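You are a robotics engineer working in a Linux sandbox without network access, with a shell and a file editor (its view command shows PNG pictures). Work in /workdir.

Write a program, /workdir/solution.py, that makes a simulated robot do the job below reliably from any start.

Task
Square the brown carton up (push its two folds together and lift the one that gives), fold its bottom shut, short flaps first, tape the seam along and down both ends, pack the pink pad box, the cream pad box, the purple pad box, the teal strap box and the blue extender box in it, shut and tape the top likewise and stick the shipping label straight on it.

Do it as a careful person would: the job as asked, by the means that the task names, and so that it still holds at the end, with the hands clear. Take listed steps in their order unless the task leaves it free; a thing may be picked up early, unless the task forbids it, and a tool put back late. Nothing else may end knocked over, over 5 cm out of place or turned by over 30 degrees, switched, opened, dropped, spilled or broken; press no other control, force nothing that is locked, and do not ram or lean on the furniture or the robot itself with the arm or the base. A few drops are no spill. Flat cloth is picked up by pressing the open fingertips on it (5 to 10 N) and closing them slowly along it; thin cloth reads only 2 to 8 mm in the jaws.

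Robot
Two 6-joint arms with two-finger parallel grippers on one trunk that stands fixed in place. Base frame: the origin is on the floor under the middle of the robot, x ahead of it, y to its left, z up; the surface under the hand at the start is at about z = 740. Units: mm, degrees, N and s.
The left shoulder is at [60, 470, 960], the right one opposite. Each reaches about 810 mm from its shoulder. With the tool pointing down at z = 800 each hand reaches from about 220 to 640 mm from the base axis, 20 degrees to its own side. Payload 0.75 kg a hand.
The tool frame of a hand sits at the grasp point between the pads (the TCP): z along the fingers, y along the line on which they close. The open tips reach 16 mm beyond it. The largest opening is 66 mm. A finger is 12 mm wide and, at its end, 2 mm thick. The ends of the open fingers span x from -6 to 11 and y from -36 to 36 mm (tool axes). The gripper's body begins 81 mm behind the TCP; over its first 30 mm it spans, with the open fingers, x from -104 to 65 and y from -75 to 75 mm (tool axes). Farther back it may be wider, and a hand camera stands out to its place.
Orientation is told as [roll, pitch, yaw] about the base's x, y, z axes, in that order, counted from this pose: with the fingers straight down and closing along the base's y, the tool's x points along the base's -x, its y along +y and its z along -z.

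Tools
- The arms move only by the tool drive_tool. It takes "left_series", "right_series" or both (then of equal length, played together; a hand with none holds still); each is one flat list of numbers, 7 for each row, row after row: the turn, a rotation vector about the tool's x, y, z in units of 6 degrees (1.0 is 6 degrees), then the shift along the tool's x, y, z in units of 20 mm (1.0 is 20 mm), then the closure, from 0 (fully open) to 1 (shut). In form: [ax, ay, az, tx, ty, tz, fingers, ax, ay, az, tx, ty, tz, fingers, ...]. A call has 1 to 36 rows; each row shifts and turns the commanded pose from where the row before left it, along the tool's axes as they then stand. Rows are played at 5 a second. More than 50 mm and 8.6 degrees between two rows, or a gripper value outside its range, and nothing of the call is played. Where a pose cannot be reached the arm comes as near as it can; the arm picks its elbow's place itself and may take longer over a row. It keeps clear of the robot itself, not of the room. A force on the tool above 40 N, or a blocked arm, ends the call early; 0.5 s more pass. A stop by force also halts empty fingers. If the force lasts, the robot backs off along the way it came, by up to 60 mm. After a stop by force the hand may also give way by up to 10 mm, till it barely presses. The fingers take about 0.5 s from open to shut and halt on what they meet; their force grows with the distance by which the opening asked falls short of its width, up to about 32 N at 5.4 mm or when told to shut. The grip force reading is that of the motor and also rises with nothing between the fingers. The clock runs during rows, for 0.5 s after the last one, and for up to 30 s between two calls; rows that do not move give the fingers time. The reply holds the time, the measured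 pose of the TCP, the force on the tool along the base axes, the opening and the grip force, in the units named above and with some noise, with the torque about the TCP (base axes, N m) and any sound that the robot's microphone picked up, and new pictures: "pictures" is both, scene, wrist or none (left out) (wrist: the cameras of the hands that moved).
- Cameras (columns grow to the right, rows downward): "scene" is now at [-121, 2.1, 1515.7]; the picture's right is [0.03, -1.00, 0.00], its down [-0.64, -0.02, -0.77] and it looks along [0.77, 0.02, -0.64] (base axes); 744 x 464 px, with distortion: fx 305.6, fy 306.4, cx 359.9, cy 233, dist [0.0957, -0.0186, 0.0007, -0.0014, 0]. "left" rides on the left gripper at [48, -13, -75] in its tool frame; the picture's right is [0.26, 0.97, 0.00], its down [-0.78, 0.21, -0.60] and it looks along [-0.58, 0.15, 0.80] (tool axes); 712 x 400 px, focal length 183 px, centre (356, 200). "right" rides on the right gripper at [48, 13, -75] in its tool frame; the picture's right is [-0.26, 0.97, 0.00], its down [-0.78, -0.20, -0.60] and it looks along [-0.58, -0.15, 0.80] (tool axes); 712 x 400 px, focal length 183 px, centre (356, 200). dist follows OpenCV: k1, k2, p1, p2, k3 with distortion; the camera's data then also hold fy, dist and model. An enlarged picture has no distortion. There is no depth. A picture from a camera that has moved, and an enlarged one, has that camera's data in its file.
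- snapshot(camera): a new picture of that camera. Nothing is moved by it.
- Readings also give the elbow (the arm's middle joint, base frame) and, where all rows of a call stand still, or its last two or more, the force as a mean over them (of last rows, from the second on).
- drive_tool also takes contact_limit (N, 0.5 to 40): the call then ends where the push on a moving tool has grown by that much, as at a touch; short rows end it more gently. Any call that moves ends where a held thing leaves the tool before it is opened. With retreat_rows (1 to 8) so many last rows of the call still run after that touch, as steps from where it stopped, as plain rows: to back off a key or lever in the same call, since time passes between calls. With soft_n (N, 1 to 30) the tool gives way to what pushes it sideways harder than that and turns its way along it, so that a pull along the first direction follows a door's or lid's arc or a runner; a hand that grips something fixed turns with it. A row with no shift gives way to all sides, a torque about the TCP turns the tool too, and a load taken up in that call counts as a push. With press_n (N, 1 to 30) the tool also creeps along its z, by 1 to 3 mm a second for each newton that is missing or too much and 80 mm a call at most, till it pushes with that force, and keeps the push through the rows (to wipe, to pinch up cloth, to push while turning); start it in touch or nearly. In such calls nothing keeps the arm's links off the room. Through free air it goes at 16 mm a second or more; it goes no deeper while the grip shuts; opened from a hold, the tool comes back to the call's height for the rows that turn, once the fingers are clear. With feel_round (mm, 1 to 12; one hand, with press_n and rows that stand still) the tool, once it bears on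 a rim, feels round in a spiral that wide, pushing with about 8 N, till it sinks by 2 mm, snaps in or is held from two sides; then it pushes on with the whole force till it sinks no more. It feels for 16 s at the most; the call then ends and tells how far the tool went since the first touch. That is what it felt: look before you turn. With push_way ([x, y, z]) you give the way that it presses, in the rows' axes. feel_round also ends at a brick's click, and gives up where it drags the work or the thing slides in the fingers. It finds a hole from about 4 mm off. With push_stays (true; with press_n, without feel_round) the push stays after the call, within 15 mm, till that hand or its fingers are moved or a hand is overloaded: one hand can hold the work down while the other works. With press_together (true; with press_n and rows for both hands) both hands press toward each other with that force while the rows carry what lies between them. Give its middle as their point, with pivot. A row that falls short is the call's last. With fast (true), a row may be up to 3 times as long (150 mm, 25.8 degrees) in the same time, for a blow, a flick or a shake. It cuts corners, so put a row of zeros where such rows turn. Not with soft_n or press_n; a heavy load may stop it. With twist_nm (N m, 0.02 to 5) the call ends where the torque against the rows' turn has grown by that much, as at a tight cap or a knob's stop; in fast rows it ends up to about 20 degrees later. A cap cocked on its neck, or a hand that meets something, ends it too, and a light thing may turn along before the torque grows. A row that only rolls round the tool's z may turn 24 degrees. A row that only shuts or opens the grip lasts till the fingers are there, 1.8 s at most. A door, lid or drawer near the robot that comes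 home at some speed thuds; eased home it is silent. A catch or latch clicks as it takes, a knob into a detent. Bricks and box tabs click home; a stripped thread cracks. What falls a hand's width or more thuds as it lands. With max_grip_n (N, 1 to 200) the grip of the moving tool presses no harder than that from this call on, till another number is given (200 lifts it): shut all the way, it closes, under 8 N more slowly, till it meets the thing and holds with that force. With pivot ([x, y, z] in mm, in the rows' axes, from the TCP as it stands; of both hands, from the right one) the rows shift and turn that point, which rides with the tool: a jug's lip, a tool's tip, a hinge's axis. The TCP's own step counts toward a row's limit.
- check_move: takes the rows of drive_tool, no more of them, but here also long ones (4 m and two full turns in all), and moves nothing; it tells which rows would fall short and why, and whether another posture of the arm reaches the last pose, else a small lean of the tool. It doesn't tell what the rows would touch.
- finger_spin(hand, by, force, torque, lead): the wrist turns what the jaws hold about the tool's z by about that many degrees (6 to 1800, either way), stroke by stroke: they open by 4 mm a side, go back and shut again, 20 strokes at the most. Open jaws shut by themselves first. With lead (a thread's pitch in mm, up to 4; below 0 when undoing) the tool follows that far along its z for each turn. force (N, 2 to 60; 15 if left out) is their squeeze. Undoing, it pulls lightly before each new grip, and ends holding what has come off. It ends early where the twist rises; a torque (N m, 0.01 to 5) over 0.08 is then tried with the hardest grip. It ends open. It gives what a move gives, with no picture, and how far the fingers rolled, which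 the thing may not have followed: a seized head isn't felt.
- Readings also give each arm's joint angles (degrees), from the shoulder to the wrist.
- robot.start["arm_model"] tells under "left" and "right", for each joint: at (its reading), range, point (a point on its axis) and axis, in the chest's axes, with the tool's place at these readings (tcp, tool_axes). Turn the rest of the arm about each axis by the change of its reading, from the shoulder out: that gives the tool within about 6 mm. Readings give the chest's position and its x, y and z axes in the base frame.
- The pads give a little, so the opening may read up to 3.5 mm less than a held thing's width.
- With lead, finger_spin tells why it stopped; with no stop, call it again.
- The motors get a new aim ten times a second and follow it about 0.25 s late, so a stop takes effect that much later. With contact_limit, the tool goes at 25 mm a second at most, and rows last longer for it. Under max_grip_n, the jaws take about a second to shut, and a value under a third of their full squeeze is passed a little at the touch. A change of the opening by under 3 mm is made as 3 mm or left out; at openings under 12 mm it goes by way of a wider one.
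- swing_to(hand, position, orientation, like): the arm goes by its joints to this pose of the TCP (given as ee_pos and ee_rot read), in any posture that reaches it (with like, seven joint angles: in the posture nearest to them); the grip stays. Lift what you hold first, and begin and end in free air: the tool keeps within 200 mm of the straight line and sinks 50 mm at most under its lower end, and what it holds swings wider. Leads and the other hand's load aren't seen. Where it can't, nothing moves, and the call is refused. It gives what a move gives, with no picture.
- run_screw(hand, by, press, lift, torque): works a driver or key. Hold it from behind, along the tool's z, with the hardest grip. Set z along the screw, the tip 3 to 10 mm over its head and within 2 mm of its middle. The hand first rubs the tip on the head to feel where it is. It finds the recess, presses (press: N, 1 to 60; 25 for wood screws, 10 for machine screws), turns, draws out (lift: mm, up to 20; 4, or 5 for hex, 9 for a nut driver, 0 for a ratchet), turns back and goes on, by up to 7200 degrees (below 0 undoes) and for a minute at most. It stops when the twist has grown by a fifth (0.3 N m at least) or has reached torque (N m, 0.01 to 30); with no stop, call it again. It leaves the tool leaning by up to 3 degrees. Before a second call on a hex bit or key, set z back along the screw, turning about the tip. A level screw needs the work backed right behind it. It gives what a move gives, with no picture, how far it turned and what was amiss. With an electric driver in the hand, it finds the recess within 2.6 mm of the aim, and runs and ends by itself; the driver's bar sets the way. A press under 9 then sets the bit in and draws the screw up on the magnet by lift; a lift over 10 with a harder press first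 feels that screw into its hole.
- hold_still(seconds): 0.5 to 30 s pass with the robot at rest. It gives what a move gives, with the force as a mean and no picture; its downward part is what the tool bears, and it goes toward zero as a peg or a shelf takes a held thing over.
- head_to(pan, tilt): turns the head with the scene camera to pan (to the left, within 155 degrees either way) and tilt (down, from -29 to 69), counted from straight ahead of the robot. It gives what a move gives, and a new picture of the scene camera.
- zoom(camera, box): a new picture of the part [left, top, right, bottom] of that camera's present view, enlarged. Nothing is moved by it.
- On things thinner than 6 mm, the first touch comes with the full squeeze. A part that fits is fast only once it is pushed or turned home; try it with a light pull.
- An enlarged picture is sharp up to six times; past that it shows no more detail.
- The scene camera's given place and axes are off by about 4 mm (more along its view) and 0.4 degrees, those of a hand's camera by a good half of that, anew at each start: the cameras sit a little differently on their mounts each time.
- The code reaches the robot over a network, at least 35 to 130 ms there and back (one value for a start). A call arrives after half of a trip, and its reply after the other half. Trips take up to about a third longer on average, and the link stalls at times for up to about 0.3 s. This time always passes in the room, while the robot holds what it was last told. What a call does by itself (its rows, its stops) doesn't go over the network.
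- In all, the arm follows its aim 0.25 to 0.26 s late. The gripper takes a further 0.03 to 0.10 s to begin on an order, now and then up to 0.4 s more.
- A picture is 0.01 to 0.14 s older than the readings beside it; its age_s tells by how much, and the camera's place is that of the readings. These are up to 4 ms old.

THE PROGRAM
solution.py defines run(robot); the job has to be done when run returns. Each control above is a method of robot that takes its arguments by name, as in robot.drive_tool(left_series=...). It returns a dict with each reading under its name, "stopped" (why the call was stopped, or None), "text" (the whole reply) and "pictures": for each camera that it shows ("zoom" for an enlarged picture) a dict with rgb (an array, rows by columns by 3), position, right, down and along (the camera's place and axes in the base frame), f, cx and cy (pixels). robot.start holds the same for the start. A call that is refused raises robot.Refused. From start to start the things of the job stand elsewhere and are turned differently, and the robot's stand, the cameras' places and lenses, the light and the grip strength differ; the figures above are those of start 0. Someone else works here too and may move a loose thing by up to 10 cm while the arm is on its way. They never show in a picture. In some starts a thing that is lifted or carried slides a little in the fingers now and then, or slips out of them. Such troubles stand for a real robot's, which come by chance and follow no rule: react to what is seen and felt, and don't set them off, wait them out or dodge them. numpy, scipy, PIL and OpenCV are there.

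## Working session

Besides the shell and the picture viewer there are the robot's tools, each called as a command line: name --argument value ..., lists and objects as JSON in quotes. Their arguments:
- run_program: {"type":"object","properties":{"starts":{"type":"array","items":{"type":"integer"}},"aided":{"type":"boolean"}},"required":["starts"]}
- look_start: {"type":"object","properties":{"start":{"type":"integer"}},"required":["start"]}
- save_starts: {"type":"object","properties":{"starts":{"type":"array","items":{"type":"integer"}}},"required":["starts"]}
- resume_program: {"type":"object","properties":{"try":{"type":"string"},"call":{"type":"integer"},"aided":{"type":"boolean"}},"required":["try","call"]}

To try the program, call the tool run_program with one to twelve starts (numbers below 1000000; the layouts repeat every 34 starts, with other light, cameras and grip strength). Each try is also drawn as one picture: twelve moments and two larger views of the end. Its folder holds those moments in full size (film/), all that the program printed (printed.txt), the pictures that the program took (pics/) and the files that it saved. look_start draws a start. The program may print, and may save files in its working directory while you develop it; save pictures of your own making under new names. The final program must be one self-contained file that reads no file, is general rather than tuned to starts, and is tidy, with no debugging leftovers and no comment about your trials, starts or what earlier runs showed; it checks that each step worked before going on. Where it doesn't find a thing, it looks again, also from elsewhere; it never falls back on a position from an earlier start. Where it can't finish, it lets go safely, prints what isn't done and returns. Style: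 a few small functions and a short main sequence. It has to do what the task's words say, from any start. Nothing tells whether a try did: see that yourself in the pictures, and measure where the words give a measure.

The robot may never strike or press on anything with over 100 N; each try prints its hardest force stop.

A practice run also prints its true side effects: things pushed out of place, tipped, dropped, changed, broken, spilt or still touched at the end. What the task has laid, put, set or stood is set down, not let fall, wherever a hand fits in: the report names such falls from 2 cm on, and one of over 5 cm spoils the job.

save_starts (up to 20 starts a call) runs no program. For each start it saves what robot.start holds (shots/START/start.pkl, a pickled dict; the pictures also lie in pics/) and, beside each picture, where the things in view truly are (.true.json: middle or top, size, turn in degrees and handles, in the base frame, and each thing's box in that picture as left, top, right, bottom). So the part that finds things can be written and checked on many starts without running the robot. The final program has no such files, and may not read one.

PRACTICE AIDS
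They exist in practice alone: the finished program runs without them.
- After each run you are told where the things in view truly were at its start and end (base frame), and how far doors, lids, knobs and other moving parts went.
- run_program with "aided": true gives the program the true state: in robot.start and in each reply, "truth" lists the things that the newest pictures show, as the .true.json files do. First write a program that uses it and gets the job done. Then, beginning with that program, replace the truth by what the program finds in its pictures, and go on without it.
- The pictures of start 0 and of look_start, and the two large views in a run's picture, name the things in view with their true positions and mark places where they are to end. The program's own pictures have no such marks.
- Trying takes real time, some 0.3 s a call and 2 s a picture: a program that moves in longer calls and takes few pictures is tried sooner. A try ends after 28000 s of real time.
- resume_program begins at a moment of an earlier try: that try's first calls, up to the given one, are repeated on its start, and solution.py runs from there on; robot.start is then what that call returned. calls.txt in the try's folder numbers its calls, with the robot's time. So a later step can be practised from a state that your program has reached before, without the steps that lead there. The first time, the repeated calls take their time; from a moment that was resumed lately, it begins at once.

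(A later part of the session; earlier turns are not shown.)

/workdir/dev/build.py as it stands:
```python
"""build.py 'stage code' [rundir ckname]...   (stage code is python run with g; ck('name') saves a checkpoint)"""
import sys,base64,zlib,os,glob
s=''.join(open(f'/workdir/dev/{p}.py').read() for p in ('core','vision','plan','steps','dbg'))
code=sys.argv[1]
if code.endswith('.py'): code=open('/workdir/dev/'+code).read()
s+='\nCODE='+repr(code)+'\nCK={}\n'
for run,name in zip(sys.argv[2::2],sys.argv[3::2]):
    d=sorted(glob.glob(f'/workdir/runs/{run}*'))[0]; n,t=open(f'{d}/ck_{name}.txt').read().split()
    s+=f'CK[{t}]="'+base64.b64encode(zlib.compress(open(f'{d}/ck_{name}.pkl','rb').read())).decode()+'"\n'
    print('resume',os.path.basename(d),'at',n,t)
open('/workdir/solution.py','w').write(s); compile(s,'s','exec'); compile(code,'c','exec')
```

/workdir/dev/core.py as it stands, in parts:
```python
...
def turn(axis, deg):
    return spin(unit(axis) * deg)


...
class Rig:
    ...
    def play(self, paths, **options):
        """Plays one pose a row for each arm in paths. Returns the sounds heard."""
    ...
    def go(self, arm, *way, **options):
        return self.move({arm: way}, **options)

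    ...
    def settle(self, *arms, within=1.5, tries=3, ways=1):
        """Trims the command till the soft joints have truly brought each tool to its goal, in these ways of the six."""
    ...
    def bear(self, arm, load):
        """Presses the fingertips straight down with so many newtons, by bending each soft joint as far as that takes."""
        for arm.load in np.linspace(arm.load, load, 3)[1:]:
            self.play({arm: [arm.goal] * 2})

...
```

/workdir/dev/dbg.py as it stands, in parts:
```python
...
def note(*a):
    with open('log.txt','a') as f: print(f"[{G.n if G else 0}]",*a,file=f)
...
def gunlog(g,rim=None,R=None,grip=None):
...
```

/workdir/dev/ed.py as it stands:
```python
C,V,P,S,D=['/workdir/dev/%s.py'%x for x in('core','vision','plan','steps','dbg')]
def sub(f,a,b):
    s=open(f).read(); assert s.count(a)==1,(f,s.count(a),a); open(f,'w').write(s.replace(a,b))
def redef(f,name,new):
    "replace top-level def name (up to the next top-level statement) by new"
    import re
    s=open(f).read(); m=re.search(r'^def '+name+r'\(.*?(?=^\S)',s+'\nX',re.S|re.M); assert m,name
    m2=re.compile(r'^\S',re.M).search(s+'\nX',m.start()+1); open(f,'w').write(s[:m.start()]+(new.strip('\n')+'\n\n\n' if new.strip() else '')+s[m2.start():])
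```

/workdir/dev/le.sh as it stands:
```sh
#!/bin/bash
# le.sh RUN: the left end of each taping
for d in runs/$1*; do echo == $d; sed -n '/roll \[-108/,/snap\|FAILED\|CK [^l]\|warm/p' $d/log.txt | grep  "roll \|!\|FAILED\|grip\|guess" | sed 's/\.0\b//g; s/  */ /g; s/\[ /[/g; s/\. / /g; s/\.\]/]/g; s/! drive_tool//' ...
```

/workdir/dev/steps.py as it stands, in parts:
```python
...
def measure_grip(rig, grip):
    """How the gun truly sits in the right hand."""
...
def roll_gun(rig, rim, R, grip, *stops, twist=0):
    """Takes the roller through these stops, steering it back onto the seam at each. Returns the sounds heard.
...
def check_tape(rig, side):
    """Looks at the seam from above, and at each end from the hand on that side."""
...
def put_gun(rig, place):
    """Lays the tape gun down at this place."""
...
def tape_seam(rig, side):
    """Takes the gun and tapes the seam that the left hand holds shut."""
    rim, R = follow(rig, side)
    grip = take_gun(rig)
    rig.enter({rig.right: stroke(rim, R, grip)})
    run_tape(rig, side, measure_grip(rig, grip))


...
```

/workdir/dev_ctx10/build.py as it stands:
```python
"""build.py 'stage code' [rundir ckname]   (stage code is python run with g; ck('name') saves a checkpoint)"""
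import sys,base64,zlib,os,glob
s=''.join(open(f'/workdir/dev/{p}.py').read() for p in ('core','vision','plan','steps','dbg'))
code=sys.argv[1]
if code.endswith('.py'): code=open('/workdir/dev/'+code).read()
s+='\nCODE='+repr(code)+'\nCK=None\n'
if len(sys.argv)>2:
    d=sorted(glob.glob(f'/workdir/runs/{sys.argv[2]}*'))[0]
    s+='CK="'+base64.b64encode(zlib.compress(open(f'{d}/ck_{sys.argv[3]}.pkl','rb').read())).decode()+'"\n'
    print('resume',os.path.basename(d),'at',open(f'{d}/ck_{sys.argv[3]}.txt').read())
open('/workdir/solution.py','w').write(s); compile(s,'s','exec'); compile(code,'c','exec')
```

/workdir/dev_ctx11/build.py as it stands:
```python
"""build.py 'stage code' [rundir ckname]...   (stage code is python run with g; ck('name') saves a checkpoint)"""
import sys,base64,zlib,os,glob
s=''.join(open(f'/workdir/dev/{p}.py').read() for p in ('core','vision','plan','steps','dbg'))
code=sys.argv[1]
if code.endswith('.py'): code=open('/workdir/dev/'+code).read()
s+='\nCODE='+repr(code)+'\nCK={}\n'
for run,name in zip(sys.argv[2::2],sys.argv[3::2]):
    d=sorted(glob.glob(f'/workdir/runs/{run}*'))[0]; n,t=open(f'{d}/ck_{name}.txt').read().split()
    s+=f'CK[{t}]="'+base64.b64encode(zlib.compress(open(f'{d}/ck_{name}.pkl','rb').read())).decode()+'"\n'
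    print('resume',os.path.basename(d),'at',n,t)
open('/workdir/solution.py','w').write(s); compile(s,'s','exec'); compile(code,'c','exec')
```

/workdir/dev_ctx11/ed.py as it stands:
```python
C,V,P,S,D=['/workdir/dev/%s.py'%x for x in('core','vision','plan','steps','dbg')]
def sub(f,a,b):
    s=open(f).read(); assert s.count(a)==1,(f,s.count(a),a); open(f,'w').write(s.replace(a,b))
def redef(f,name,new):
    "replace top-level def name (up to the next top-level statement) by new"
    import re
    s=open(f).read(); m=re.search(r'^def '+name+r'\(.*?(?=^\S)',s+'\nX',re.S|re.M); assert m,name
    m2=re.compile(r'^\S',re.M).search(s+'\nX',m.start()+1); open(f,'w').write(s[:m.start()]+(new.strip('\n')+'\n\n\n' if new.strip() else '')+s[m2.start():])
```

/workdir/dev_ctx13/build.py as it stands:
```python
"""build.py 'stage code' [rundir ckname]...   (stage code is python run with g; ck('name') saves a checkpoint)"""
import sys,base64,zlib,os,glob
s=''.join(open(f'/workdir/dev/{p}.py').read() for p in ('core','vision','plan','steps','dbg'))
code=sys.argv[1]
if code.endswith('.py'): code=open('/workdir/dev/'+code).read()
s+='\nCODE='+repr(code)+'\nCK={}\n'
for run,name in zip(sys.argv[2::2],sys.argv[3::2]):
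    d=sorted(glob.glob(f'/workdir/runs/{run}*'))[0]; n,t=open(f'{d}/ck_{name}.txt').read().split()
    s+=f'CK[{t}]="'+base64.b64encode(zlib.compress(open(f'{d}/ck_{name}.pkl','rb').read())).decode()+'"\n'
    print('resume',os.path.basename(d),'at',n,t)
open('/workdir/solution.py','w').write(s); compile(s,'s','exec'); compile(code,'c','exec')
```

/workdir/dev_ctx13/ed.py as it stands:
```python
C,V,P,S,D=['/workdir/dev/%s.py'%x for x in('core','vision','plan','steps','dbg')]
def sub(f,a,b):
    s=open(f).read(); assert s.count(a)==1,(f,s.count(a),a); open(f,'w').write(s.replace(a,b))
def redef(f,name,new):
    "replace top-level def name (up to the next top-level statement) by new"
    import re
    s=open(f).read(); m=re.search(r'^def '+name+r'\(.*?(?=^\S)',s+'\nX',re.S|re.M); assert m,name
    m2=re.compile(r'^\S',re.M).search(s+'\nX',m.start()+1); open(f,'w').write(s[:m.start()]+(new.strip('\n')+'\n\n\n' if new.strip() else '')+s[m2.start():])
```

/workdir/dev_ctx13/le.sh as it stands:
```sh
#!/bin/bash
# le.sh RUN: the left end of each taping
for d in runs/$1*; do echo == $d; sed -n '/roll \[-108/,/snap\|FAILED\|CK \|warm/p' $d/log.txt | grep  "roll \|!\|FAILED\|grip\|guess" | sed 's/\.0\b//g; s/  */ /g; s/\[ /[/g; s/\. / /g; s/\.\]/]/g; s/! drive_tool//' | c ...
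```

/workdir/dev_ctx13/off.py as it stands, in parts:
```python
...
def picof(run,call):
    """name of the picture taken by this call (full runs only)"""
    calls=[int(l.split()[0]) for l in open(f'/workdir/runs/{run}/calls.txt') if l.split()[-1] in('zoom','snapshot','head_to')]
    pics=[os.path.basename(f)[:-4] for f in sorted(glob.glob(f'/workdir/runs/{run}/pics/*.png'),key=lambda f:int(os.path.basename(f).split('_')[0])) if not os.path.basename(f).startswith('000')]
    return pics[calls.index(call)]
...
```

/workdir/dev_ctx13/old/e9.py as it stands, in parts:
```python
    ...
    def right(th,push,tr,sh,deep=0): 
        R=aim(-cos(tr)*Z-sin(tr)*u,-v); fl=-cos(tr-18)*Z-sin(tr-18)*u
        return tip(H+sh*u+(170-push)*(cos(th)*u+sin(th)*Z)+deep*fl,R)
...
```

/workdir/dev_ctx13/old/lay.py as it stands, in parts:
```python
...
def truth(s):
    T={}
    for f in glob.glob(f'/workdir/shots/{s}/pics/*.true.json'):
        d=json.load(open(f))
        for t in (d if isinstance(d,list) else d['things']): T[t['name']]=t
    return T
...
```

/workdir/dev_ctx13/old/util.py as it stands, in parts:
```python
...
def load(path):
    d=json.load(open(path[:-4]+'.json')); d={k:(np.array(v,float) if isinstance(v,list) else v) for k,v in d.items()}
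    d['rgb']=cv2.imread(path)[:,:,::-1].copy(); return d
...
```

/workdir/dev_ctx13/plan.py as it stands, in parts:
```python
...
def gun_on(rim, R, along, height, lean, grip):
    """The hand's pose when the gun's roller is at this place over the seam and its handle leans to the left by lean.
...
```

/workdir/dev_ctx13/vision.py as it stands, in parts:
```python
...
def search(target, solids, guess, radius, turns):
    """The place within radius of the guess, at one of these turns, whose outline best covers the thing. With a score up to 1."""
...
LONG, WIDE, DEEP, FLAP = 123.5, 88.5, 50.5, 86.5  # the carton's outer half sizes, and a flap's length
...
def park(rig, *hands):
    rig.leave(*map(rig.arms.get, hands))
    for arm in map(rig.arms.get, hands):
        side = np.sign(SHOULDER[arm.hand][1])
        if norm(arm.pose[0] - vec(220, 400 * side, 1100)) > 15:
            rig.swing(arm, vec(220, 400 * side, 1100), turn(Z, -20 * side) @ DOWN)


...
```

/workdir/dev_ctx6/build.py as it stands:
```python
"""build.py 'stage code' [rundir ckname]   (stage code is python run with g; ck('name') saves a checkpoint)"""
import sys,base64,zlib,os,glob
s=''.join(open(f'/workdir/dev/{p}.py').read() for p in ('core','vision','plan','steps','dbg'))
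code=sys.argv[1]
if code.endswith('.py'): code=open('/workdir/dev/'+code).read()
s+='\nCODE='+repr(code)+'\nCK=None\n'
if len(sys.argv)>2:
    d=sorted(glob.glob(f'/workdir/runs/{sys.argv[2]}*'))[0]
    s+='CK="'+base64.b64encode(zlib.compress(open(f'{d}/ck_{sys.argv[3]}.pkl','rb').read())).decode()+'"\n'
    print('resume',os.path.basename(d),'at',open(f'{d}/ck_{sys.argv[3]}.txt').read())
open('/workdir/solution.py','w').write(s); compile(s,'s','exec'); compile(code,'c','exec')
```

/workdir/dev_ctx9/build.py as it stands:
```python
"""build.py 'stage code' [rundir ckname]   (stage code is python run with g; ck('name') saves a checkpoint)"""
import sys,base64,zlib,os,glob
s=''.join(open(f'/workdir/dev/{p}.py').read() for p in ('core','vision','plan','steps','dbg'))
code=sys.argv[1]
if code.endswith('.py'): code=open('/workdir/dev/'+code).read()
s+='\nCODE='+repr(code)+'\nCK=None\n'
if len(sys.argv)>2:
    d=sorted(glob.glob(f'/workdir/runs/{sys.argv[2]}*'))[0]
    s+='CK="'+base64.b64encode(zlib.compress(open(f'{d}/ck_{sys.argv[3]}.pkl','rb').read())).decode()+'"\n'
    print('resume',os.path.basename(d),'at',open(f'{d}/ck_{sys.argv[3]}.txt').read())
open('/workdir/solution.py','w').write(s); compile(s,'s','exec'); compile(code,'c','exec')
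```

```bash
cd /workdir; dev/le.sh 097 | cut -c1-100 | sed 's/ mine.*//'
```

```text
== runs/097_start36
[342] roll [-108 -2 12] w 22.2 l 12 t -1 ax [1 1] m [-5 0 -17] true [-109 -4 13]
[343] roll [-134 14 25] w 21.9 l 22 t -2 ax [-0 2] m [1 2 6] true [-150 -12 4]
[344] roll [-144 2 46] w 21.9 l 44 t 9 ax [-1 -13] m [1 -0 6] true [-157 -7 -13]
[346] grip [-1.2 1.3 -1.2 -1.5 -1.9 -1 ] 0.41 pivot -0.3 O-err [-2.4 -6.2 2 ] w 21.9 
[346] VARIANT ! 14 50 -4
[347] roll [-142 -4 47] w 21.9 l 48 t 10 ax [0 -14] m [1 1 2] true [-148 -2 -7]
[348] roll [-124 -4 50] w 22.5 l 48 t 8 ax [-2 -15] m [3 1 7] true [-139 -6 -20]
[349] roll [-120 -4 51] w 22.6 l 46 t 7 ax [-4 -15] m [2 1 1] true [-141 -8 -19]
[349] VARIANT ! 14 56 -4
[350] roll [-142 -4 53] w 22.6 l 49 t 6 ax [-4 -14] m [-0 -2 1] true [-157 -9 -18]
[351] roll [-124 -4 56] w 22.6 l 52 t 6 ax [-4 -15] m [1 0 7] true [-140 -10 -25]
[352] roll [-120 -4 57] w 22.8 l 52 t 6 ax [-4 -15] m [2 1 4] true [-140 -10 -24]
[352] VARIANT ! 7 50 -4
[353] roll [-142 -4 47] w 22.8 l 43 t 1 ax [-4 -6] m [2 -2 8] true [-159 -13 -21]
[354] roll [-124 -4 50] w 22.8 l 46 t 1 ax [-5 -7] m [2 -1 8] true [-141 -13 -23]
[355] roll [-120 -4 51] w 22.9 l 46 t 1 ax [-5 -7] m [2 0 4] true [-140 -13 -21]
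[355] VARIANT ! 0 50 -4
[356] roll [-142 -4 47] w 22.8 l 42 t -4 ax [-5 0] m [-0 1 1] true [-159 -15 -15]
[357] roll [-124 -4 50] w 22.9 l 46 t -4 ax [-5 0] m [2 -1 8] true [-142 -16 -22]
[358] roll [-120 -4 51] w 22.9 l 46 t -3 ax [-4 0] m [2 -1 6] true [-140 -13 -22]
[358] VARIANT ! 0 56 -4
[359] roll [-142 -4 53] w 22.9 l 48 t -4 ax [-5 0] m [-8 3 3] true [-150 -17 -19]
[360] roll [-124 -4 56] w 22.9 l 52 t -3 ax [-4 -1] m [1 -1 4] true [-140 -12 -20]
[361] roll [-120 -4 57] w 22.9 l 52 t -3 ax [-4 -1] m [2 -0 5] true [-140 -12 -23]
[361] VARIANT ! 7 45 -4
[362] roll [-142 -4 42] w 23 l 38 t 1 ax [-4 -5] m [2 -0 8] true [-160 -13 -20]
[363] roll [-124 -4 45] w 23 l 40 t 2 ax [-4 -6] m [2 1 8] true [-144 -13 -23]
[364] roll [-120 -4 46] w 23 l 41 t 2 ax [-5 -7] m [1 0 4] true [-140 -13 -20]
[364] VARIANT ! 14 50 -24
[365] roll [-142 -24 47] w 23 l 42 t 7 ax [-5 -14] m [-1 -1 -1] true [-161 -11 -37]
[366] roll [-124 -24 50] w 23 l 46 t 7 ax [-4 -14] m [1 0 8] true [-142 -11 -45]
[367] roll [-120 -24 51] w 23 l 46 t 7 ax [-4 -14] m [1 1 6] true [-141 -11 -46]
[367] VARIANT ! 14 56 -24
[368] roll [-142 -24 53] w 23 l 48 t 6 ax [-5 -14] m [-0 -0 1] true [-159 -12 -40]
[369] roll [-124 -24 56] w 23 l 51 t 5 ax [-5 -15] m [0 -0 8] true [-140 -12 -47]
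[370] roll [-120 -24 57] w 23.1 l 51 t 5 ax [-6 -15] m [1 0 4] true [-141 -13 -47]
[370] VARIANT ! 7 50 -24
[371] roll [-142 -24 47] w 23.1 l 42 t 1 ax [-5 -6] m [1 0 7] true [-161 -16 -42]
[372] roll [-124 -24 50] w 23.1 l 45 t 1 ax [-5 -7] m [2 -0 8] true [-144 -16 -44]
[373] roll [-120 -24 51] w 23 l 45 t 1 ax [-6 -7] m [1 0 3] true [-141 -14 -42]
[373] VARIANT ! 0 50 -24
[374] roll [-142 -24 47] w 23.1 l 42 t -5 ax [-6 0] m [0 0 0] true [-162 -19 -36]
[375] roll [-124 -24 50] w 23.1 l 45 t -5 ax [-6 0] m [2 -1 8] true [-144 -16 -43]
[376] roll [-120 -24 51] w 23 l 45 t -5 ax [-6 0] m [1 -1 8] true [-142 -16 -45]
[376] VARIANT ! 0 56 -24
[377] roll [-142 -24 53] w 23.1 l 48 t -4 ax [-5 0] m [-3 2 3] true [-156 -18 -39]
[378] roll [-124 -24 56] w 23 l 52 t -4 ax [-6 -1] m [1 -1 7] true [-142 -16 -43]
[379] roll [-120 -24 57] w 23 l 52 t -4 ax [-6 -1] m [2 -1 8] true [-141 -16 -46]
[379] VARIANT ! 7 45 -24
[380] roll [-142 -24 42] w 23 l 38 t 0 ax [-5 -5] m [2 -0 8] true [-161 -14 -41]
[381] roll [-124 -24 45] w 23 l 40 t 0 ax [-6 -6] m [2 1 8] true [-144 -17 -42]
[382]  ['heard: snap']
```

```bash
cd /workdir && cat > /tmp/a3.py <<'EOF'
import re,glob,numpy as np
for d in sorted(glob.glob('runs/094*')):
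    L=open(d+'/log.txt').read().split('\n'); on=False; out=[]
    for l in L:
        if re.search(r'roll \[148\.',l) and not on: on=True; rows=[]; rip=False
        if not on: continue
        if 'heard' in l and 'rip' in l: rip=True
        m=re.search(r'roll \[(.*?)\] w ([\d.]+) l (\S+) t (\S+) m \[(.*?)\] true \[(.*?)\]',l)
        if m:
            rows.append((float(m[2]),m[6].split()))
            if rip or len(rows)>8: out.append(f"tw{3*(len(rows)-2)} dw{rows[-1][0]-rows[0][0]:.1f} y{rows[-1][1][1]}"); on=False; w0=rows[0][0]
    print(d[-2:],w0,*out[:4],sep=' | ')
EOF
python3 /tmp/a3.py; python3 - <<'EOF'
import pickle,glob
for d in sorted(glob.glob('/workdir/runs/094*')):
    r=pickle.load(open(d+'/ck_held_bottom.pkl','rb'))[0]['reply']; 
for f in glob.glob('/workdir/runs/09[56]*/ck_left.pkl'): print(f[-24:],pickle.load(open(f,'rb'))[0]['reply']['right_gripper_force'])
EOF
```

```text
35 | 21.8 | tw3 dw0.4 y-3.
36 | 21.9 | tw6 dw1.1 y4. | tw3 dw0.6 y4. | tw6 dw1.0 y5. | tw6 dw0.6 y9.
37 | 21.8 | tw3 dw0.0 y6. | tw0 dw0.0 y-5.
41 | 21.8 | tw3 dw0.3 y1. | tw0 dw0.0 y-3.
44 | 21.9 | tw3 dw0.3 y1. | tw0 dw0.0 y-4.
49 | 21.9 | tw12 dw2.2 y11. | tw6 dw1.2 y-1. | tw6 dw1.3 y-3. | tw6 dw1.3 y-3.
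50 | 21.8 | tw12 dw2.4 y10. | tw9 dw2.4 y-3.
55 | 21.9 | tw0 dw0.2 y-1. | tw3 dw0.4 y-2. | tw0 dw0.2 y-11. | tw0 dw0.2 y-2.
62 | 21.7 | tw0 dw0.3 y-2. | tw0 dw0.3 y-6.
65 | 22.0 | tw12 dw2.5 y7. | tw12 dw2.1 y6.
66 | 21.8 | tw0 dw0.2 y-2. | tw0 dw0.0 y-4. | tw0 dw0.2 y-4.
67 | 21.8 | tw3 dw0.4 y4. | tw0 dw0.0 y-7.
/095_start49/ck_left.pkl 23.0
/096_start36/ck_left.pkl 24.7
```

```bash
cd /workdir && cat > dev/e41.py <<'EOF'
side='top' if g.truth['brown carton']['centre'][2]<830 else 'bottom'
def tape_left_end(rig, rim, R, grip):
    rig.right.trim = np.zeros(6)
    roll_gun(rig, rim, R, grip, (-LONG - 10, 14, 25), (-LONG - 20, 2, 46))
    with suppress(Failed):
        rig.settle(rig.right, within=3)
    grip = grip[0], turn(Y, 3) @ grip[1]
    with suppress(Failed):
        grip = measure_grip(rig, grip)
    for height in (-2,-22):
      for back,press,aside in ((18,-2,4),(25,2,6),(35,6,8),(35,12,10),(30,18,14)):
        note('VARIANT !',back,press,height)
        rm=rim+aside*R[:,1]
        roll_gun(rig,rm,R,grip,(-LONG - back, height, 50))
        heard=rig.play({rig.right:[gun_on(rm,R,press-LONG,height,52+press/3.5,grip)]})
        note("  roll tap", gunlog(rig, rim, R, grip))
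        if "rip" in heard: break
tape_seam(g,side)
EOF
python3 dev/build.py e41.py 094_start49 held_top 094_start36 held_bottom
```

```text
resume 094_start49 at 680 974.9
resume 094_start36 at 271 393.9
```

resume_program --try "094_start36" --call 271 --aided true

```text
start 36: the program ran to its end; ended at 506 s after 90 calls; force stops 1, the hardest at 40 N; side effects: order carton back bottom is still touched; order gun is still touched; picture: runs/098_start36/film.png
truly, at the start (base frame, mm): brown carton middle [398.0, -154.0, 742.0], turned -100.0 degrees; pink pad box middle [493.0, 170.0, 767.0], turned 2.0 degrees; brown carton inside top [354.0, -146.0, 828.0], turned -100.0 degrees; cream pad box middle [348.0, 169.0, 767.0], turned -3.0 degrees; purple pad box middle [538.0, 84.0, 767.0], turned 0.0 degrees; teal strap box middle [415.0, 83.0, 764.0], turned 3.0 degrees; blue extender box middle [303.0, 83.0, 764.0], turned -4.0 degrees; shipping label middle [582.0, -370.0, 815.0], turned -97.0 degrees; brown carton left wall middle [405.0, -119.0, 749.0], turned to 2.0 degrees (shut 90.0, open 0.0); brown carton back wall middle [368.0, -321.0, 752.0], turned to 178.0 degrees (shut 90.0, open 0.0); brown carton front bottom flap middle [306.0, -137.0, 742.0], turned to 0.0 degrees (shut 90.0, open 0.0); brown carton left bottom flap middle [316.0, -103.0, 749.0], turned to 0.0 degrees (shut 90.0, open 0.0); brown carton back bottom flap middle [276.0, -304.0, 752.0], turned to 0.0 degrees (shut 90.0, open 0.0); brown carton front top flap middle [491.0, -171.0, 742.0], turned to 0.0 degrees (shut 90.0, open 0.0); goods board middle [423.0, 126.0, 744.0], turned -90.0 degrees; brown carton left top flap middle [493.0, -135.0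, 749.0], turned to 0.0 degrees (shut 90.0, open 0.0)
truly, at the end (base frame, mm): brown carton middle [266.0, -244.0, 876.0], turned -81.0 degrees; pink pad box middle [493.0, 170.0, 767.0], turned 2.0 degrees; brown carton inside top [352.0, -231.0, 921.0], turned -81.0 degrees; cream pad box middle [348.0, 169.0, 767.0], turned -3.0 degrees; purple pad box middle [538.0, 84.0, 767.0], turned 0.0 degrees; teal strap box middle [415.0, 83.0, 764.0], turned 3.0 degrees; shipping label middle [582.0, -370.0, 815.0], turned -97.0 degrees; red tape gun middle [294.0, -19.0, 996.0], turned -73.0 degrees; brown carton left bottom flap middle [341.0, -152.0, 923.0], turned to 90.0 degrees (shut 90.0, open 0.0); brown carton left wall middle [334.0, -109.0, 876.0], turned to 90.8 degrees (shut 90.0, open 0.0); brown carton back bottom flap middle [395.0, -222.0, 927.0], turned to 90.3 degrees (shut 90.0, open 0.0); brown carton back wall middle [438.0, -216.0, 876.0], turned to 89.2 degrees (shut 90.0, open 0.0); brown carton front bottom flap middle [309.0, -237.0, 927.0], turned to 90.0 degrees (shut 90.0, open 0.0); brown carton left top flap middle [334.0, -109.0, 787.0], turned to 0.0 degrees (shut 90.0, open 0.0); brown carton right bottom flap middle [363.0, -308.0, 923.0], turned to 90.0 degrees (shut 90.0, open 0.0); brown carton front top flap middle [267.0, -244.0, 783.0], turned to 1.6 degrees (shut 90.0, open 0.0)
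truly, parts that move: brown carton left wall turns from 90 (shut) to 0 (open) degrees: 2 at the start, 2 to 90.8 on the way, 90.8 at the end; brown carton back wall turns from 90 (shut) to 0 (open) degrees: 178 at the start, 89.2 to 178 on the way, 89.2 at the end; brown carton front bottom flap turns from 90 (shut) to 0 (open) degrees: 0 at the start, 0 to 90.3 on the way, 90 at the end; brown carton left bottom flap turns from 90 (shut) to 0 (open) degrees: 0 at the start, 0 to 90 on the way, 90 at the end; brown carton back bottom flap turns from 90 (shut) to 0 (open) degrees: 0 at the start, 0 to 90.3 on the way, 90.3 at the end; brown carton front top flap turns from 90 (shut) to 0 (open) degrees: 0 at the start, 0 to 3.9 on the way, 1.6 at the end; brown carton left top flap turns from 90 (shut) to 0 (open) degrees: 0 at the start, 0 to 0 on the way, 0 at the end; brown carton right bottom flap turns from 90 (shut) to 0 (open) degrees: 90 at the start, 90 to 90 on the way, 90 at the end
EXC Failed('a move was cut short: stopped in row 1 (right hand): the force on the tool passed its limit at 40 N (the readings are from after the stop); the commanded pose is now the measured one')
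```

```bash
cd /workdir; dev/le.sh 098 | cut -c1-100 | sed 's/ mine.*//'
```

```text
== runs/098_start36
[346] roll [-108 -2 12] w 22.4 l 12 t 1 ax [4 1] m [-5 -0 -17] true [-108 1 13]
[347] roll [-134 14 25] w 21.9 l 22 t -2 ax [-0 2] m [2 0 6] true [-150 -11 3]
[348] roll [-144 2 46] w 21.9 l 43 t 9 ax [-2 -14] m [1 -0 7] true [-160 -8 -16]
[350] grip [-1.8 1.6 -1.8 -0.9 -2 -2.3] 0.42 pivot 0.2 O-err [-2.9 -6.5 2.8] w 21.9 
[350] VARIANT ! 18 -2 -2
[351] roll [-142 -2 50] w 21.9 l 50 t 9 ax [-1 -15] m [0 -0 1] true [-148 -1 -5]
[352] roll tap w 22 l 51 t 9 ax [-2 -16] m [4 1 8] true [-139 -2 -16]
[352] VARIANT ! 25 2 -2
[353] roll [-148 -2 50] w 21.9 l 50 t 8 ax [-3 -15] m [0 1 1] true [-157 -5 -9]
[354]  ['heard: rip']
[354] roll tap w 22.1 l 51 t 8 ax [-3 -16] m [5 2 7] true [-138 -1 -18]
[354] VARIANT ! 18 -2 -22
[355] roll [-142 -22 50] w 22 l 49 t 7 ax [-4 -16] m [1 -1 1] true [-151 -4 -29]
[356] roll tap w 22 l 50 t 8 ax [-4 -16] m [2 0 7] true [-139 -2 -37]
[356] VARIANT ! 25 2 -22
[357] roll [-148 -22 50] w 22 l 49 t 7 ax [-4 -15] m [-0 0 2] true [-158 -4 -31]
[358] roll tap w 22.2 l 49 t 8 ax [-4 -16] m [4 0 7] true [-140 -0 -41]
[358] VARIANT ! 35 6 -22
[359] roll [-158 -22 50] w 22.1 l 47 t 8 ax [-5 -16] m [-1 0 1] true [-173 0 -34]
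[360]  ['stopped in row 1 (right hand): the force on the tool passed its limit at 40 N (the readings
 run_tape(rig, side, measure_grip(rig, grip))
 tape_left_end(rig, *seam, tape_along(rig, *seam, grip, 23, -3, -29, -55, -81, -108))
```

```bash
cd /workdir && cat > /tmp/p1.py <<'EOF'
exec(open('dev/ed.py').read())
redef(S,'tape_left_end','''def tape_left_end(rig, rim, R, grip):
    """Swings the roller over the rim, presses it on the left wall, first high up, then lower down, and tips the blade onto the tape."""
    def takes(height, twist):
        """The twist makes the gun swing toward the robot, so the hand moves the other way."""
        return "rip" in roll_gun(rig, rim + (3 + 1.55 * twist) * R[:, 1], R, grip, (-LONG, height, 51), twist=-twist)

    rig.right.trim = np.zeros(6)
    roll_gun(rig, rim, R, grip, (-LONG - 10, 14, 25), (-LONG - 20, 2, 46))
    with suppress(Failed):
        rig.settle(rig.right, within=3)
    grip = grip[0], turn(Y, 3) @ grip[1]
    with suppress(Failed):
        grip = measure_grip(rig, grip)
    roll_gun(rig, rim + 3 * R[:, 1], R, grip, (-LONG - 18, -2, 47))
    twist = next((twist for twist in range(0, 19, 2) if takes(-2, twist)), 18)
    any(takes(height, twist + more) for more, height in ((0, -16), (1, -24), (3, -26), (5, -20), (8, -26), (11, -22)))
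    any("snap" in roll_gun(rig, rim + 1.5 * twist * R[:, 1], R, grip, (4 - LONG, -34, lean), twist=-twist / 2) for lean in (48, 42, 34, 26, 18))
    rig.go(rig.right, *(gun_on(rim, R, *at, grip) for at in ((-LONG - 35, -30, 36), (-LONG - 35, 70, 30), (LONG + 45, 110, 20))), step=15)
''')
EOF
python3 /tmp/p1.py; cat > dev/e40.py <<'EOF'
side='top' if g.truth['brown carton']['centre'][2]<830 else 'bottom'
tape_seam(g,side); note("  roll end",gunlog(g)); g.bear(g.left, 0); park(g, "left"); put_gun(g, g.gun_home); check_tape(g,side)
EOF
python3 dev/build.py e40.py 094_start49 held_top 094_start36 held_bottom
```

```text
resume 094_start49 at 680 974.9
resume 094_start36 at 271 393.9
```

resume_program --try "094_start36" --call 271 --aided true

```text
start 36: the program ran to its end; ended at 580 s after 139 calls; force stops 0; side effects: none; picture: runs/099_start36/film.png
truly, at the start (base frame, mm): brown carton middle [398.0, -154.0, 742.0], turned -100.0 degrees; pink pad box middle [493.0, 170.0, 767.0], turned 2.0 degrees; brown carton inside top [354.0, -146.0, 828.0], turned -100.0 degrees; cream pad box middle [348.0, 169.0, 767.0], turned -3.0 degrees; purple pad box middle [538.0, 84.0, 767.0], turned 0.0 degrees; teal strap box middle [415.0, 83.0, 764.0], turned 3.0 degrees; blue extender box middle [303.0, 83.0, 764.0], turned -4.0 degrees; shipping label middle [582.0, -370.0, 815.0], turned -97.0 degrees; brown carton left wall middle [405.0, -119.0, 749.0], turned to 2.0 degrees (shut 90.0, open 0.0); brown carton back wall middle [368.0, -321.0, 752.0], turned to 178.0 degrees (shut 90.0, open 0.0); brown carton front bottom flap middle [306.0, -137.0, 742.0], turned to 0.0 degrees (shut 90.0, open 0.0); brown carton left bottom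 flap middle [316.0, -103.0, 749.0], turned to 0.0 degrees (shut 90.0, open 0.0); brown carton back bottom flap middle [276.0, -304.0, 752.0], turned to 0.0 degrees (shut 90.0, open 0.0); brown carton front top flap middle [491.0, -171.0, 742.0], turned to 0.0 degrees (shut 90.0, open 0.0); goods board middle [423.0, 126.0, 744.0], turned -90.0 degrees; brown carton left top flap middle [493.0, -135.0, 749.0], turned to 0.0 degrees (shut 90.0, open 0.0)
truly, at the end (base frame, mm): brown carton middle [267.0, -243.0, 876.0], turned -82.0 degrees; pink pad box middle [493.0, 170.0, 767.0], turned 2.0 degrees; brown carton inside top [353.0, -230.0, 921.0], turned -82.0 degrees; cream pad box middle [348.0, 169.0, 767.0], turned -3.0 degrees; purple pad box middle [538.0, 84.0, 767.0], turned 0.0 degrees; teal strap box middle [415.0, 83.0, 764.0], turned 3.0 degrees; blue extender box middle [302.0, 85.0, 764.0], turned -2.0 degrees; shipping label middle [582.0, -370.0, 815.0], turned -97.0 degrees; brown carton right bottom flap middle [364.0, -307.0, 923.0], turned to 90.0 degrees (shut 90.0, open 0.0); brown carton front bottom flap middle [310.0, -237.0, 927.0], turned to 90.2 degrees (shut 90.0, open 0.0); brown carton right wall middle [371.0, -350.0, 876.0], turned to 90.8 degrees (shut 90.0, open 0.0); brown carton back bottom flap middle [396.0, -222.0, 927.0], turned to 90.3 degrees (shut 90.0, open 0.0); brown carton left bottom flap middle [342.0, -151.0, 923.0], turned to 90.0 degrees (shut 90.0, open 0.0); brown carton right top flap middle [370.0, -350.0, 787.0], turned to 0.0 degrees (shut 90.0, open 0.0); brown carton front top flap middle [268.0, -243.0, 783.0], turned to 0.8 degrees (shut 90.0, open 0.0); brown carton back wall middle [439.0, -215.0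, 876.0], turned to 89.2 degrees (shut 90.0, open 0.0)
truly, parts that move: brown carton left wall turns from 90 (shut) to 0 (open) degrees: 2 at the start, 2 to 90.8 on the way, 90.8 at the end; brown carton back wall turns from 90 (shut) to 0 (open) degrees: 178 at the start, 89.2 to 178 on the way, 89.2 at the end; brown carton front bottom flap turns from 90 (shut) to 0 (open) degrees: 0 at the start, 0 to 90.3 on the way, 90.2 at the end; brown carton left bottom flap turns from 90 (shut) to 0 (open) degrees: 0 at the start, 0 to 90 on the way, 90 at the end; brown carton back bottom flap turns from 90 (shut) to 0 (open) degrees: 0 at the start, 0 to 90.3 on the way, 90.3 at the end; brown carton front top flap turns from 90 (shut) to 0 (open) degrees: 0 at the start, 0 to 3.9 on the way, 0.8 at the end; brown carton left top flap turns from 90 (shut) to 0 (open) degrees: 0 at the start, 0 to 0 on the way, 0 at the end; brown carton right bottom flap turns from 90 (shut) to 0 (open) degrees: 90 at the start, 90 to 90 on the way, 90 at the end
```

```bash
cd /workdir; dev/le.sh 099 | cut -c1-100 | sed 's/ mine.*//'; tail -12 runs/099*/log.txt | grep -v locate | cut -c1-150
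```

```text
== runs/099_start36
[345] roll [-108 -2 12] w 22.2 l 12 t -0 ax [2 1] m [-4 -0 -18] true [-107 -1 13]
[346] roll [-134 14 25] w 21.9 l 23 t -3 ax [-1 3] m [1 1 5] true [-145 -14 5]
[347] roll [-144 2 46] w 21.9 l 44 t 8 ax [-2 -12] m [0 0 5] true [-156 -10 -14]
[349] grip [-1.2 1.2 -1 -1.5 -0.5 -0.7] 0.40 pivot -0.3 O-err [-2.7 -5.9 1.8] w 21.9 
[349] grip [-1.3 1.3 -1 -1.5 -0.5 -0.7] 0.40 pivot -0.3 O-err [-2.8 -5.9 1.9] w 21.9 
[349] grip [-1.3 1.3 -0.9 -1.5 -0.5 -0.7] 0.38 pivot -0.3 O-err [-2.8 -5.9 1.9] w 21.9 
[349] grip [0.8 -1.1 1.1 -1.9 7.7 1.6] 0.16 pivot -8.1 O-err [0.1 -10.4 -6.9] w 21.9 
[349] grip [0 -0.2 0.1 -0 48.2 -1.2] 0.01 pivot -49 O-err [-22.4 -7.9 -59.9] w 21.9 
[350] roll [-142 -2 47] w 21.9 l 47 t 11 ax [1 -14] m [1 -0 8] true [-150 2 -15]
[351] roll [-124 -2 51] w 22.1 l 49 t 10 ax [-0 -14] m [2 0 6] true [-139 0 -18]
[352] roll [-124 -2 51] w 22.3 l 48 t 9 ax [-1 -14] m [2 1 1] true [-138 -1 -14]
[353] roll [-124 -2 51] w 22.5 l 48 t 7 ax [-2 -13] m [3 1 1] true [-140 -3 -15]
[354] roll [-124 -2 51] w 22.9 l 48 t 6 ax [-2 -12] m [3 0 0] true [-139 -2 -14]
[355] roll [-124 -2 51] w 23.3 l 48 t 6 ax [-2 -11] m [3 1 -0] true [-138 -3 -15]
[356] roll [-124 -2 51] w 23.8 l 48 t 4 ax [-3 -10] m [3 -0 0] true [-140 -4 -17]
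[357] roll [-124 -2 51] w 24.2 l 48 t 3 ax [-4 -9] m [3 -0 -0] true [-141 -6 -17]
[358] roll [-124 -2 51] w 24.7 l 48 t 2 ax [-4 -8] m [4 0 0] true [-140 -7 -16]
[359]  ['heard: rip']
[359] roll [-124 -2 51] w 25.2 l 48 t 1 ax [-4 -8] m [4 -0 -0] true [-141 -6 -16]
[360]  ['heard: rip']
[360] roll [-124 -16 51] w 25.4 l 48 t 1 ax [-4 -7] m [4 0 -1] true [-141 -9 -30]
[361] roll [-120 -34 48] w 25.5 l 40 t 1 ax [-8 -9] m [2 -3 7] true [-148 -6 -64]
[362] roll [-120 -34 42] w 25.5 l 35 t 1 ax [-7 -7] m [1 -1 7] true [-147 -7 -60]
[363] roll [-120 -34 34] w 25.4 l 27 t -3 ax [-6 -1] m [2 0 5] true [-149 -8 -51]
[364] roll [-120 -34 26] w 25.3 l 19 t -7 ax [-5 5] m [4 2 3] true [-154 -9 -43]
[365] roll [-120 -34 18] w 25.2 l 10 t -8 ax [-4 6] m [6 1 -1] true [-160 -7 -37]
[366]  ['heard: snap']
[363]   roll [-120.  -34.   34.] w 25.4 l 27 t -3 ax [-6. -1.] m [2. 0. 5.] true [-149.   -8.  -51.] mine [-101.   -3.  -28.] F 24
[364]   roll [-120.  -34.   26.] w 25.3 l 19 t -7 ax [-5.  5.] m [4. 2. 3.] true [-154.   -9.  -43.] mine [-104.   -3.  -30.] F 23
[365]   roll [-120.  -34.   18.] w 25.2 l 10 t -8 ax [-4.  6.] m [ 6.  1. -1.] true [-160.   -7.  -37.] mine [-107.   -2.  -30.] F 22
[366]   ! drive_tool ['heard: snap']
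[367]   roll end pivot -2.6 O-err [ 10.  -14.9  -5.5] w 23.0 
[382]   grip [-10.4   1.2  -3.5   2.3   3.8   0.4] 0.65 pivot -0.4 O-err [ 9.7  1.3 -3.6] w 21.9 
[387]   down pivot -3.1 O-err [17.7  4.8 -3.6] w 21.9  [371.0, -611.0, 770.0] yaw 1.0 tilt 2
[398]   warm scene ['1.12' '1.24' '0.47']
[401]   warm left ['0.98' '1.01' '0.52']
[407]   warm right ['1.15' '1.2' '0.57']
```

```bash
cd /workdir && sed -n '/CK held_bottom /,/CK held_bottom+++ /p' runs/094_start65/log.txt | grep "grip \|FAILED\|!\|CK\|at gun\|down\|seen" | grep -v "heard: rip" | sed 's/\.0\b//g; s/  */ /g; s/\[ /[/g' | cut -c1-150 | head -60
```

```text
[190] CK held_bottom t=289.9 C [310, -194, 876] -71 tilt 90 back.b=90 back.wall=89 front.b=90 front.t=5 left.b=90 left.wall=91 right.b=90
[195] seen [510.1 -371.4 -4. ] [507. -372.3 -4.1] OLD [468, -380, 769] yaw -4 tilt 0
[199] at gun pivot 0.1 O-err [-2. -2.5 0.7] w 46.1 
[203] grip [-7.5 -1.8 -1. -0.3 -3.4 0.5] 0.76 pivot 0.5 O-err [-6.9 -1.8 1.1] w 22 
[209] grip [2.1 3.8 2.8 -0.8 0.4 0. ] 0.66 pivot 0.5 O-err [-0.8 -3.8 7.1] w 22 
[225] grip [0.8 -1.2 -0.6 0.5 -4.7 4.1] 0.49 pivot -2 O-err [3.9 -1.5 6.2] w 22.7 
[261] grip [-2.5 -0.4 -0.5 -0.6 -12.4 -1.4] 0.14 pivot 7.6 O-err [-1. -12.9 25.5] w 22 
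[261] grip [-3.2 -0.3 -0.3 -0.3 12.7 -1. ] 0.13 pivot -17.2 O-err [1.9 -12.2 -11.2] w 22 
[261] grip [-2.3 -0.5 -0.4 -0.6 -12.5 -1.7] 0.12 pivot 7.7 O-err [-0.9 -12.5 25.8] w 22 
[261] grip [-2.2 -0.5 -0.1 -0.2 17.1 1.3] 0.11 pivot -21.4 O-err [2.3 -14.8 -17.4] w 22 
[261] grip [-1.6 -0.2 0.1 0. 50.8 -1.4] 0.01 pivot -55.2 O-err [-21.3 -8.2 -60.8] w 22 
[285] ! drive_tool ['heard: snap']
[302] grip [-14. 1.1 -4.6 1.3 2.4 2.6] 0.67 pivot 0.8 O-err [-5. -0.7 1.5] w 22 
[305] down pivot -3.3 O-err [7.4 5.1 0.8] w 22 [439, -569, 770] yaw 5 tilt 0
[329] FAILED close the tape does not stick all along C [313, -193, 876] -71 tilt 90 back.b=90 back.wall=89 front.b=90 left.b=90 right.b=90 right.wall=
[349] CK held_bottom+ t=504.2 C [313, -193, 876] -71 tilt 90 back.b=90 back.wall=89 front.b=90 left.b=90 left.wall=91 right.b=90
[355] seen [479.3 -554.8 5.9] [474.1 -558.1 5.4] OLD [439, -569, 769] yaw 5 tilt 0
[362] at gun pivot 0.1 O-err [2.3 0.7 0.5] w 46.1 
[366] grip [-9.1 -0.2 -1.9 0.6 -3.6 -0.1] 0.77 pivot 0.5 O-err [-4.3 -2.2 -0.4] w 22 
[371] grip [3.1 3.4 2.7 -1.5 -0.1 0.5] 0.63 pivot 0.8 O-err [0.3 -3.1 6.8] w 22 
[387] grip [1.1 -1.1 -0.4 1. -5.5 3.3] 0.52 pivot -1.7 O-err [5.7 -1.2 5.3] w 22.7 
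[424] grip [-1.9 1.7 -1.4 2.7 -0.8 -4.4] 0.18 pivot -5.4 O-err [3.1 -2.5 3.7] w 22 
[424] grip [-1.7 1.6 -1.6 3.1 -0.6 -4.4] 0.20 pivot -5.6 O-err [3.4 -2.9 3.2] w 22 
[424] grip [0.7 1. -0.9 -0.4 -13.1 -3.4] 0.23 pivot 7.6 O-err [1.8 -2.5 23.4] w 22 
[424] grip [-1. -1. 0.5 -1. 10.5 -0.8] 0.09 pivot -15.4 O-err [4.3 -6.8 -9.2] w 22 
[424] grip [-1.7 -0.4 0.2 0. 50.1 -3.4] 0.02 pivot -55.4 O-err [-22.4 -2.1 -62.3] w 22 
[443] ! drive_tool ['heard: snap']
[463] grip [-0.5 2.4 -3.4 0.3 -4.6 0.2] 0.23 pivot 5.2 O-err [9.8 3.3 11.2] w 22 
[463] grip [1.4 0.1 0.1 0.1 4.3 0.3] 0.14 pivot -3.7 O-err [13.2 1.1 1.2] w 22 
[463] grip [-1.5 0.2 -0.7 0. -7.6 0.9] 0.15 pivot 8.3 O-err [7.9 0.5 18.6] w 22 
[463] grip [0.3 0.8 -0.8 0.2 18.4 1.3] 0.06 pivot -17.6 O-err [10.7 0.5 -21.1] w 22 
[463] grip [-2.2 -0.6 0.4 -0.1 32.7 3.8] 0.05 pivot -31.5 O-err [1.9 -2.7 -40. ] w 22 
[463] FAILED close the tape gun is not in the hand C [313, -192, 876] -71 tilt 90 back.b=90 front.b=90 right.b=90 right.wall=91
[471] ! drive_tool ['heard: thud', 'stopped in row 9 (right hand): the held thing left the tool; the commanded pose is now the measured one']
[491] CK held_bottom++ t=694.2 C [313, -192, 876] -71 tilt 90 back.b=90 back.wall=89 front.b=90 left.b=90 left.wall=91 right.b=90
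[497] seen [484.8 -576.3 19.6] [474.9 -573.2 27.9] [452, -614, 786] yaw 27 tilt 90
[497] FAILED tape_seam the tape gun has been moved C [313, -192, 876] -71 tilt 90 back.b=90 back.wall=89 front.b=90 left.b=90 left.wall=91 right.b=90
[511] seen [484.7 -576.2 19.6] [481.2 -568.9 25.7] [452, -614, 786] yaw 27 tilt 90
[511] FAILED tape_seam the tape gun has been moved C [313, -192, 876] -71 tilt 90 back.b=90 back.wall=89 front.b=90 left.b=90 left.wall=91 right.b=90
[525] seen [484.7 -576.2 19.6] [481. -568.5 25.8] [452, -614, 786] yaw 27 tilt 90
[525] FAILED tape_seam the tape gun has been moved C [313, -192, 876] -71 tilt 90 back.b=90 back.wall=89 front.b=90 left.b=90 left.wall=91 right.b=90
[533] FAILED close tape_seam did not work C [313, -192, 876] -71 tilt 90 back.b=90 back.wall=89 front.b=90 left.b=90 left.wall=91 right.b=90
[555] CK held_bottom+++ t=772.3 C [313, -192, 876] -71 tilt 90 back.b=90 back.wall=89 front.b=90 left.b=90 left.wall=91 right.b=90
```

```bash
cd /workdir && sed -i 's/for twist in range(0, 19, 2) if takes(-2, twist)), 18)/for twist in range(0, 27, 2) if takes(-2, twist)), 18)/' dev/steps.py && python3 dev/build.py e40.py 094_start49 held_top 094_start36 held_bottom
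```

```text
resume 094_start49 at 680 974.9
resume 094_start36 at 271 393.9
```

```bash
cd /workdir && cat > /tmp/a2.py <<'EOF'
exec(open('/workdir/dev/off.py').read())
ims=[]
for run,c in (('094_start65',225),('094_start65',261),('094_start65',302),('094_start65',463)):
    im=cv2.imread(f'runs/{run}/pics/{picof(run,c)}.png'); ims.append(cv2.resize(im,None,fx=.8,fy=.8))
cv2.imwrite('view/a.png',np.vstack([np.hstack(ims[:2]),np.hstack(ims[2:])]))
EOF
python3 /tmp/a2.py; sed -n '/^\[22[5-9]\]/,/^\[263\]/p' runs/094_start65/log.txt | grep "roll \|aside" | sed 's/\.0\b//g; s/  */ /g; s/\[ /[/g; s/\. / /g; s/\.\]/]/g' | cut -c1-100
```

```text
[227] roll [105 18 12] w 22.7 l 14 t 2 m [2 1 -4] true [101 1 16] mine [103 -1 22] F 19
[228] roll [103 9 12] w 22.7 l 14 t 2 m [0 -2 -10] true [101 4 13] mine [102 5 19] F 10
[229] roll [101 3 12] w 22.7 l 14 t 2 m [0 -2 -16] true [99 4 13] mine [102 5 19] F 12
[230] roll [98 -2 12] w 22.7 l 15 t 1 m [-1 -0 -20] true [101 2 13] mine [101 3 18] F 12
[231] aside -3 q 1.55
[232] roll [75 -2 12] w 22.7 l 15 t 0 m [-3 1 -19] true [81 -1 13] mine [83 -2 18] F 11
[233] aside -3 q 1.46
[234] roll [50 -2 12] w 23 l 16 t 1 m [-3 -0 -19] true [56 2 13] mine [57 0 17] F 12
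[246] aside -4 q 1.51
[247] roll [23 -2 12] w 23 l 15 t 1 m [-4 -1 -19] true [28 -1 13] mine [31 0 17] F 12
[248] aside -4 q 1.38
[249] roll [-3 -2 12] w 23 l 16 t 1 m [-5 -0 -19] true [6 -2 13] mine [5 1 17] F 12
[250] aside -4 q 1.36
[251] roll [-29 -2 12] w 23 l 15 t 2 m [-3 1 -19] true [-24 -1 13] mine [-24 -1 17] F 11
[252] aside -3 q 1.36
[253] roll [-55 -2 12] w 23 l 16 t 2 m [-3 -1 -19] true [-46 1 13] mine [-47 1 17] F 14
[254] aside -4 q 1.29
[255] roll [-81 -2 12] w 23 l 14 t 2 m [-2 0 -20] true [-79 -1 13] mine [-79 0 18] F 8
[256] aside -4 q 1.33
[257] roll [-108 -2 12] w 23 l 16 t 2 m [-5 -1 -19] true [-98 0 13] mine [-101 -0 18] F 16
[258] roll [-134 14 25] w 22 l 19 t 1 m [1 -0 6] true [-162 -9 -4] mine [-137 -2 7] F 26
[259] roll [-144 2 46] w 22 l 41 t 12 m [1 1 6] true [-169 -6 -24] mine [-147 -1 -6] F 31
[262] roll [-142 -2 47] w 22 l 45 t 15 m [1 -1 9] true [-160 8 -24] mine [-140 0 -10] F 33
[263] roll [-126 -4 49] w 22 l 47 t 15 m [0 -2 9] true [-145 9 -28] mine [-126 2 -12] F 24
```

View /workdir/view/a.png

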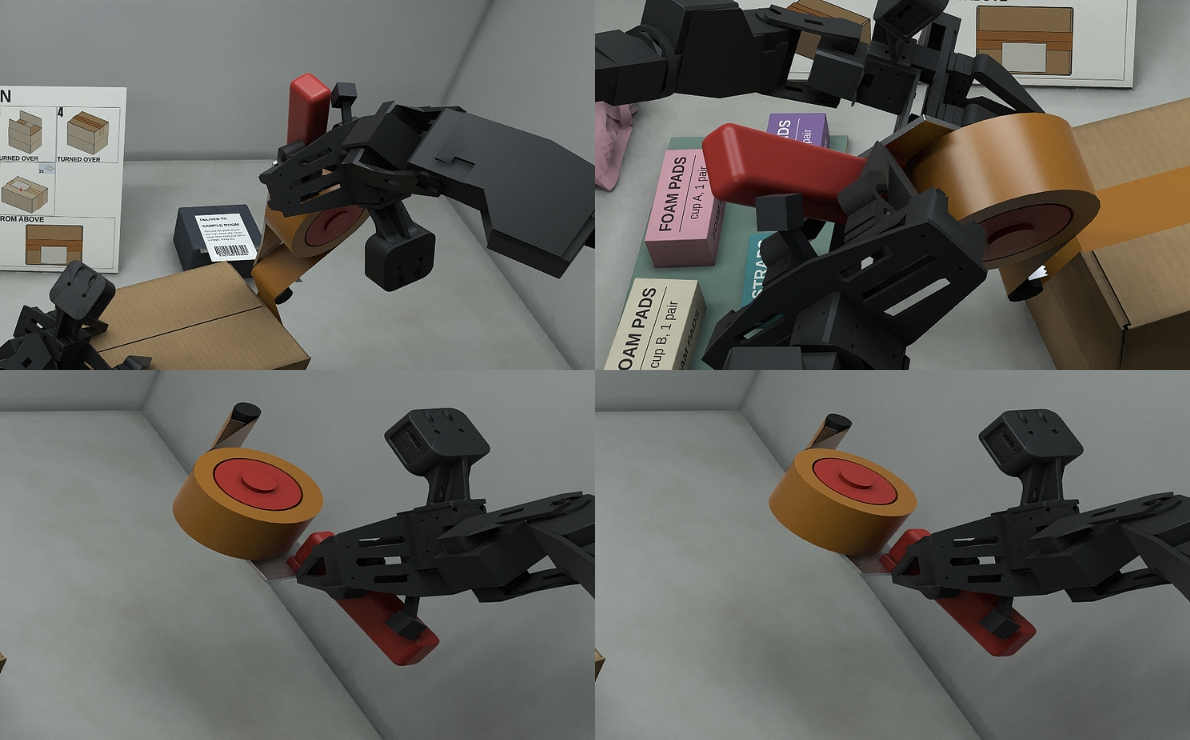

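```bash
cd /workdir && sed -n '459,464p' runs/094_start65/calls.txt | cut -c1-200; grep -c . runs/094_start65/kp.txt; cat runs/094_start65/pics/$(python3 -c "
exec(open('/workdir/dev/off.py').read()); print(picof('094_start65',463))").json | cut -c1-400; ls runs/094_start65/pics | grep true | head -2; grep -c "left the tool" runs/094*/log.txt | tr '\n' ' '
```

```text
459 648.1 s swing_to
460 649.4 s swing_to
461 650.6 s swing_to
462 652.1 s drive_tool
463 652.3 s zoom
464 653.1 s snapshot
565
{"position": [-124.7, -0.0, 1508.2], "right": [0.001, -1.0, -0.0001], "down": [-0.7069, -0.0006, -0.7073], "along": [0.7073, 0.0007, -0.7069], "f": 1022.8, "cx": -413.5, "cy": 263.3, "age_s": 0.116}
runs/094_start35/log.txt:0 runs/094_start36/log.txt:0 runs/094_start37/log.txt:0 runs/094_start41/log.txt:0 runs/094_start44/log.txt:0 runs/094_start49/log.txt:0 runs/094_start50/log.txt:0 runs/094_start55/log.txt:0 runs/094_start62/log.txt:0 runs/094_start65/log.txt:1 runs/094_start66/log.txt:0 runs/094_start67/log.txt:0 
```

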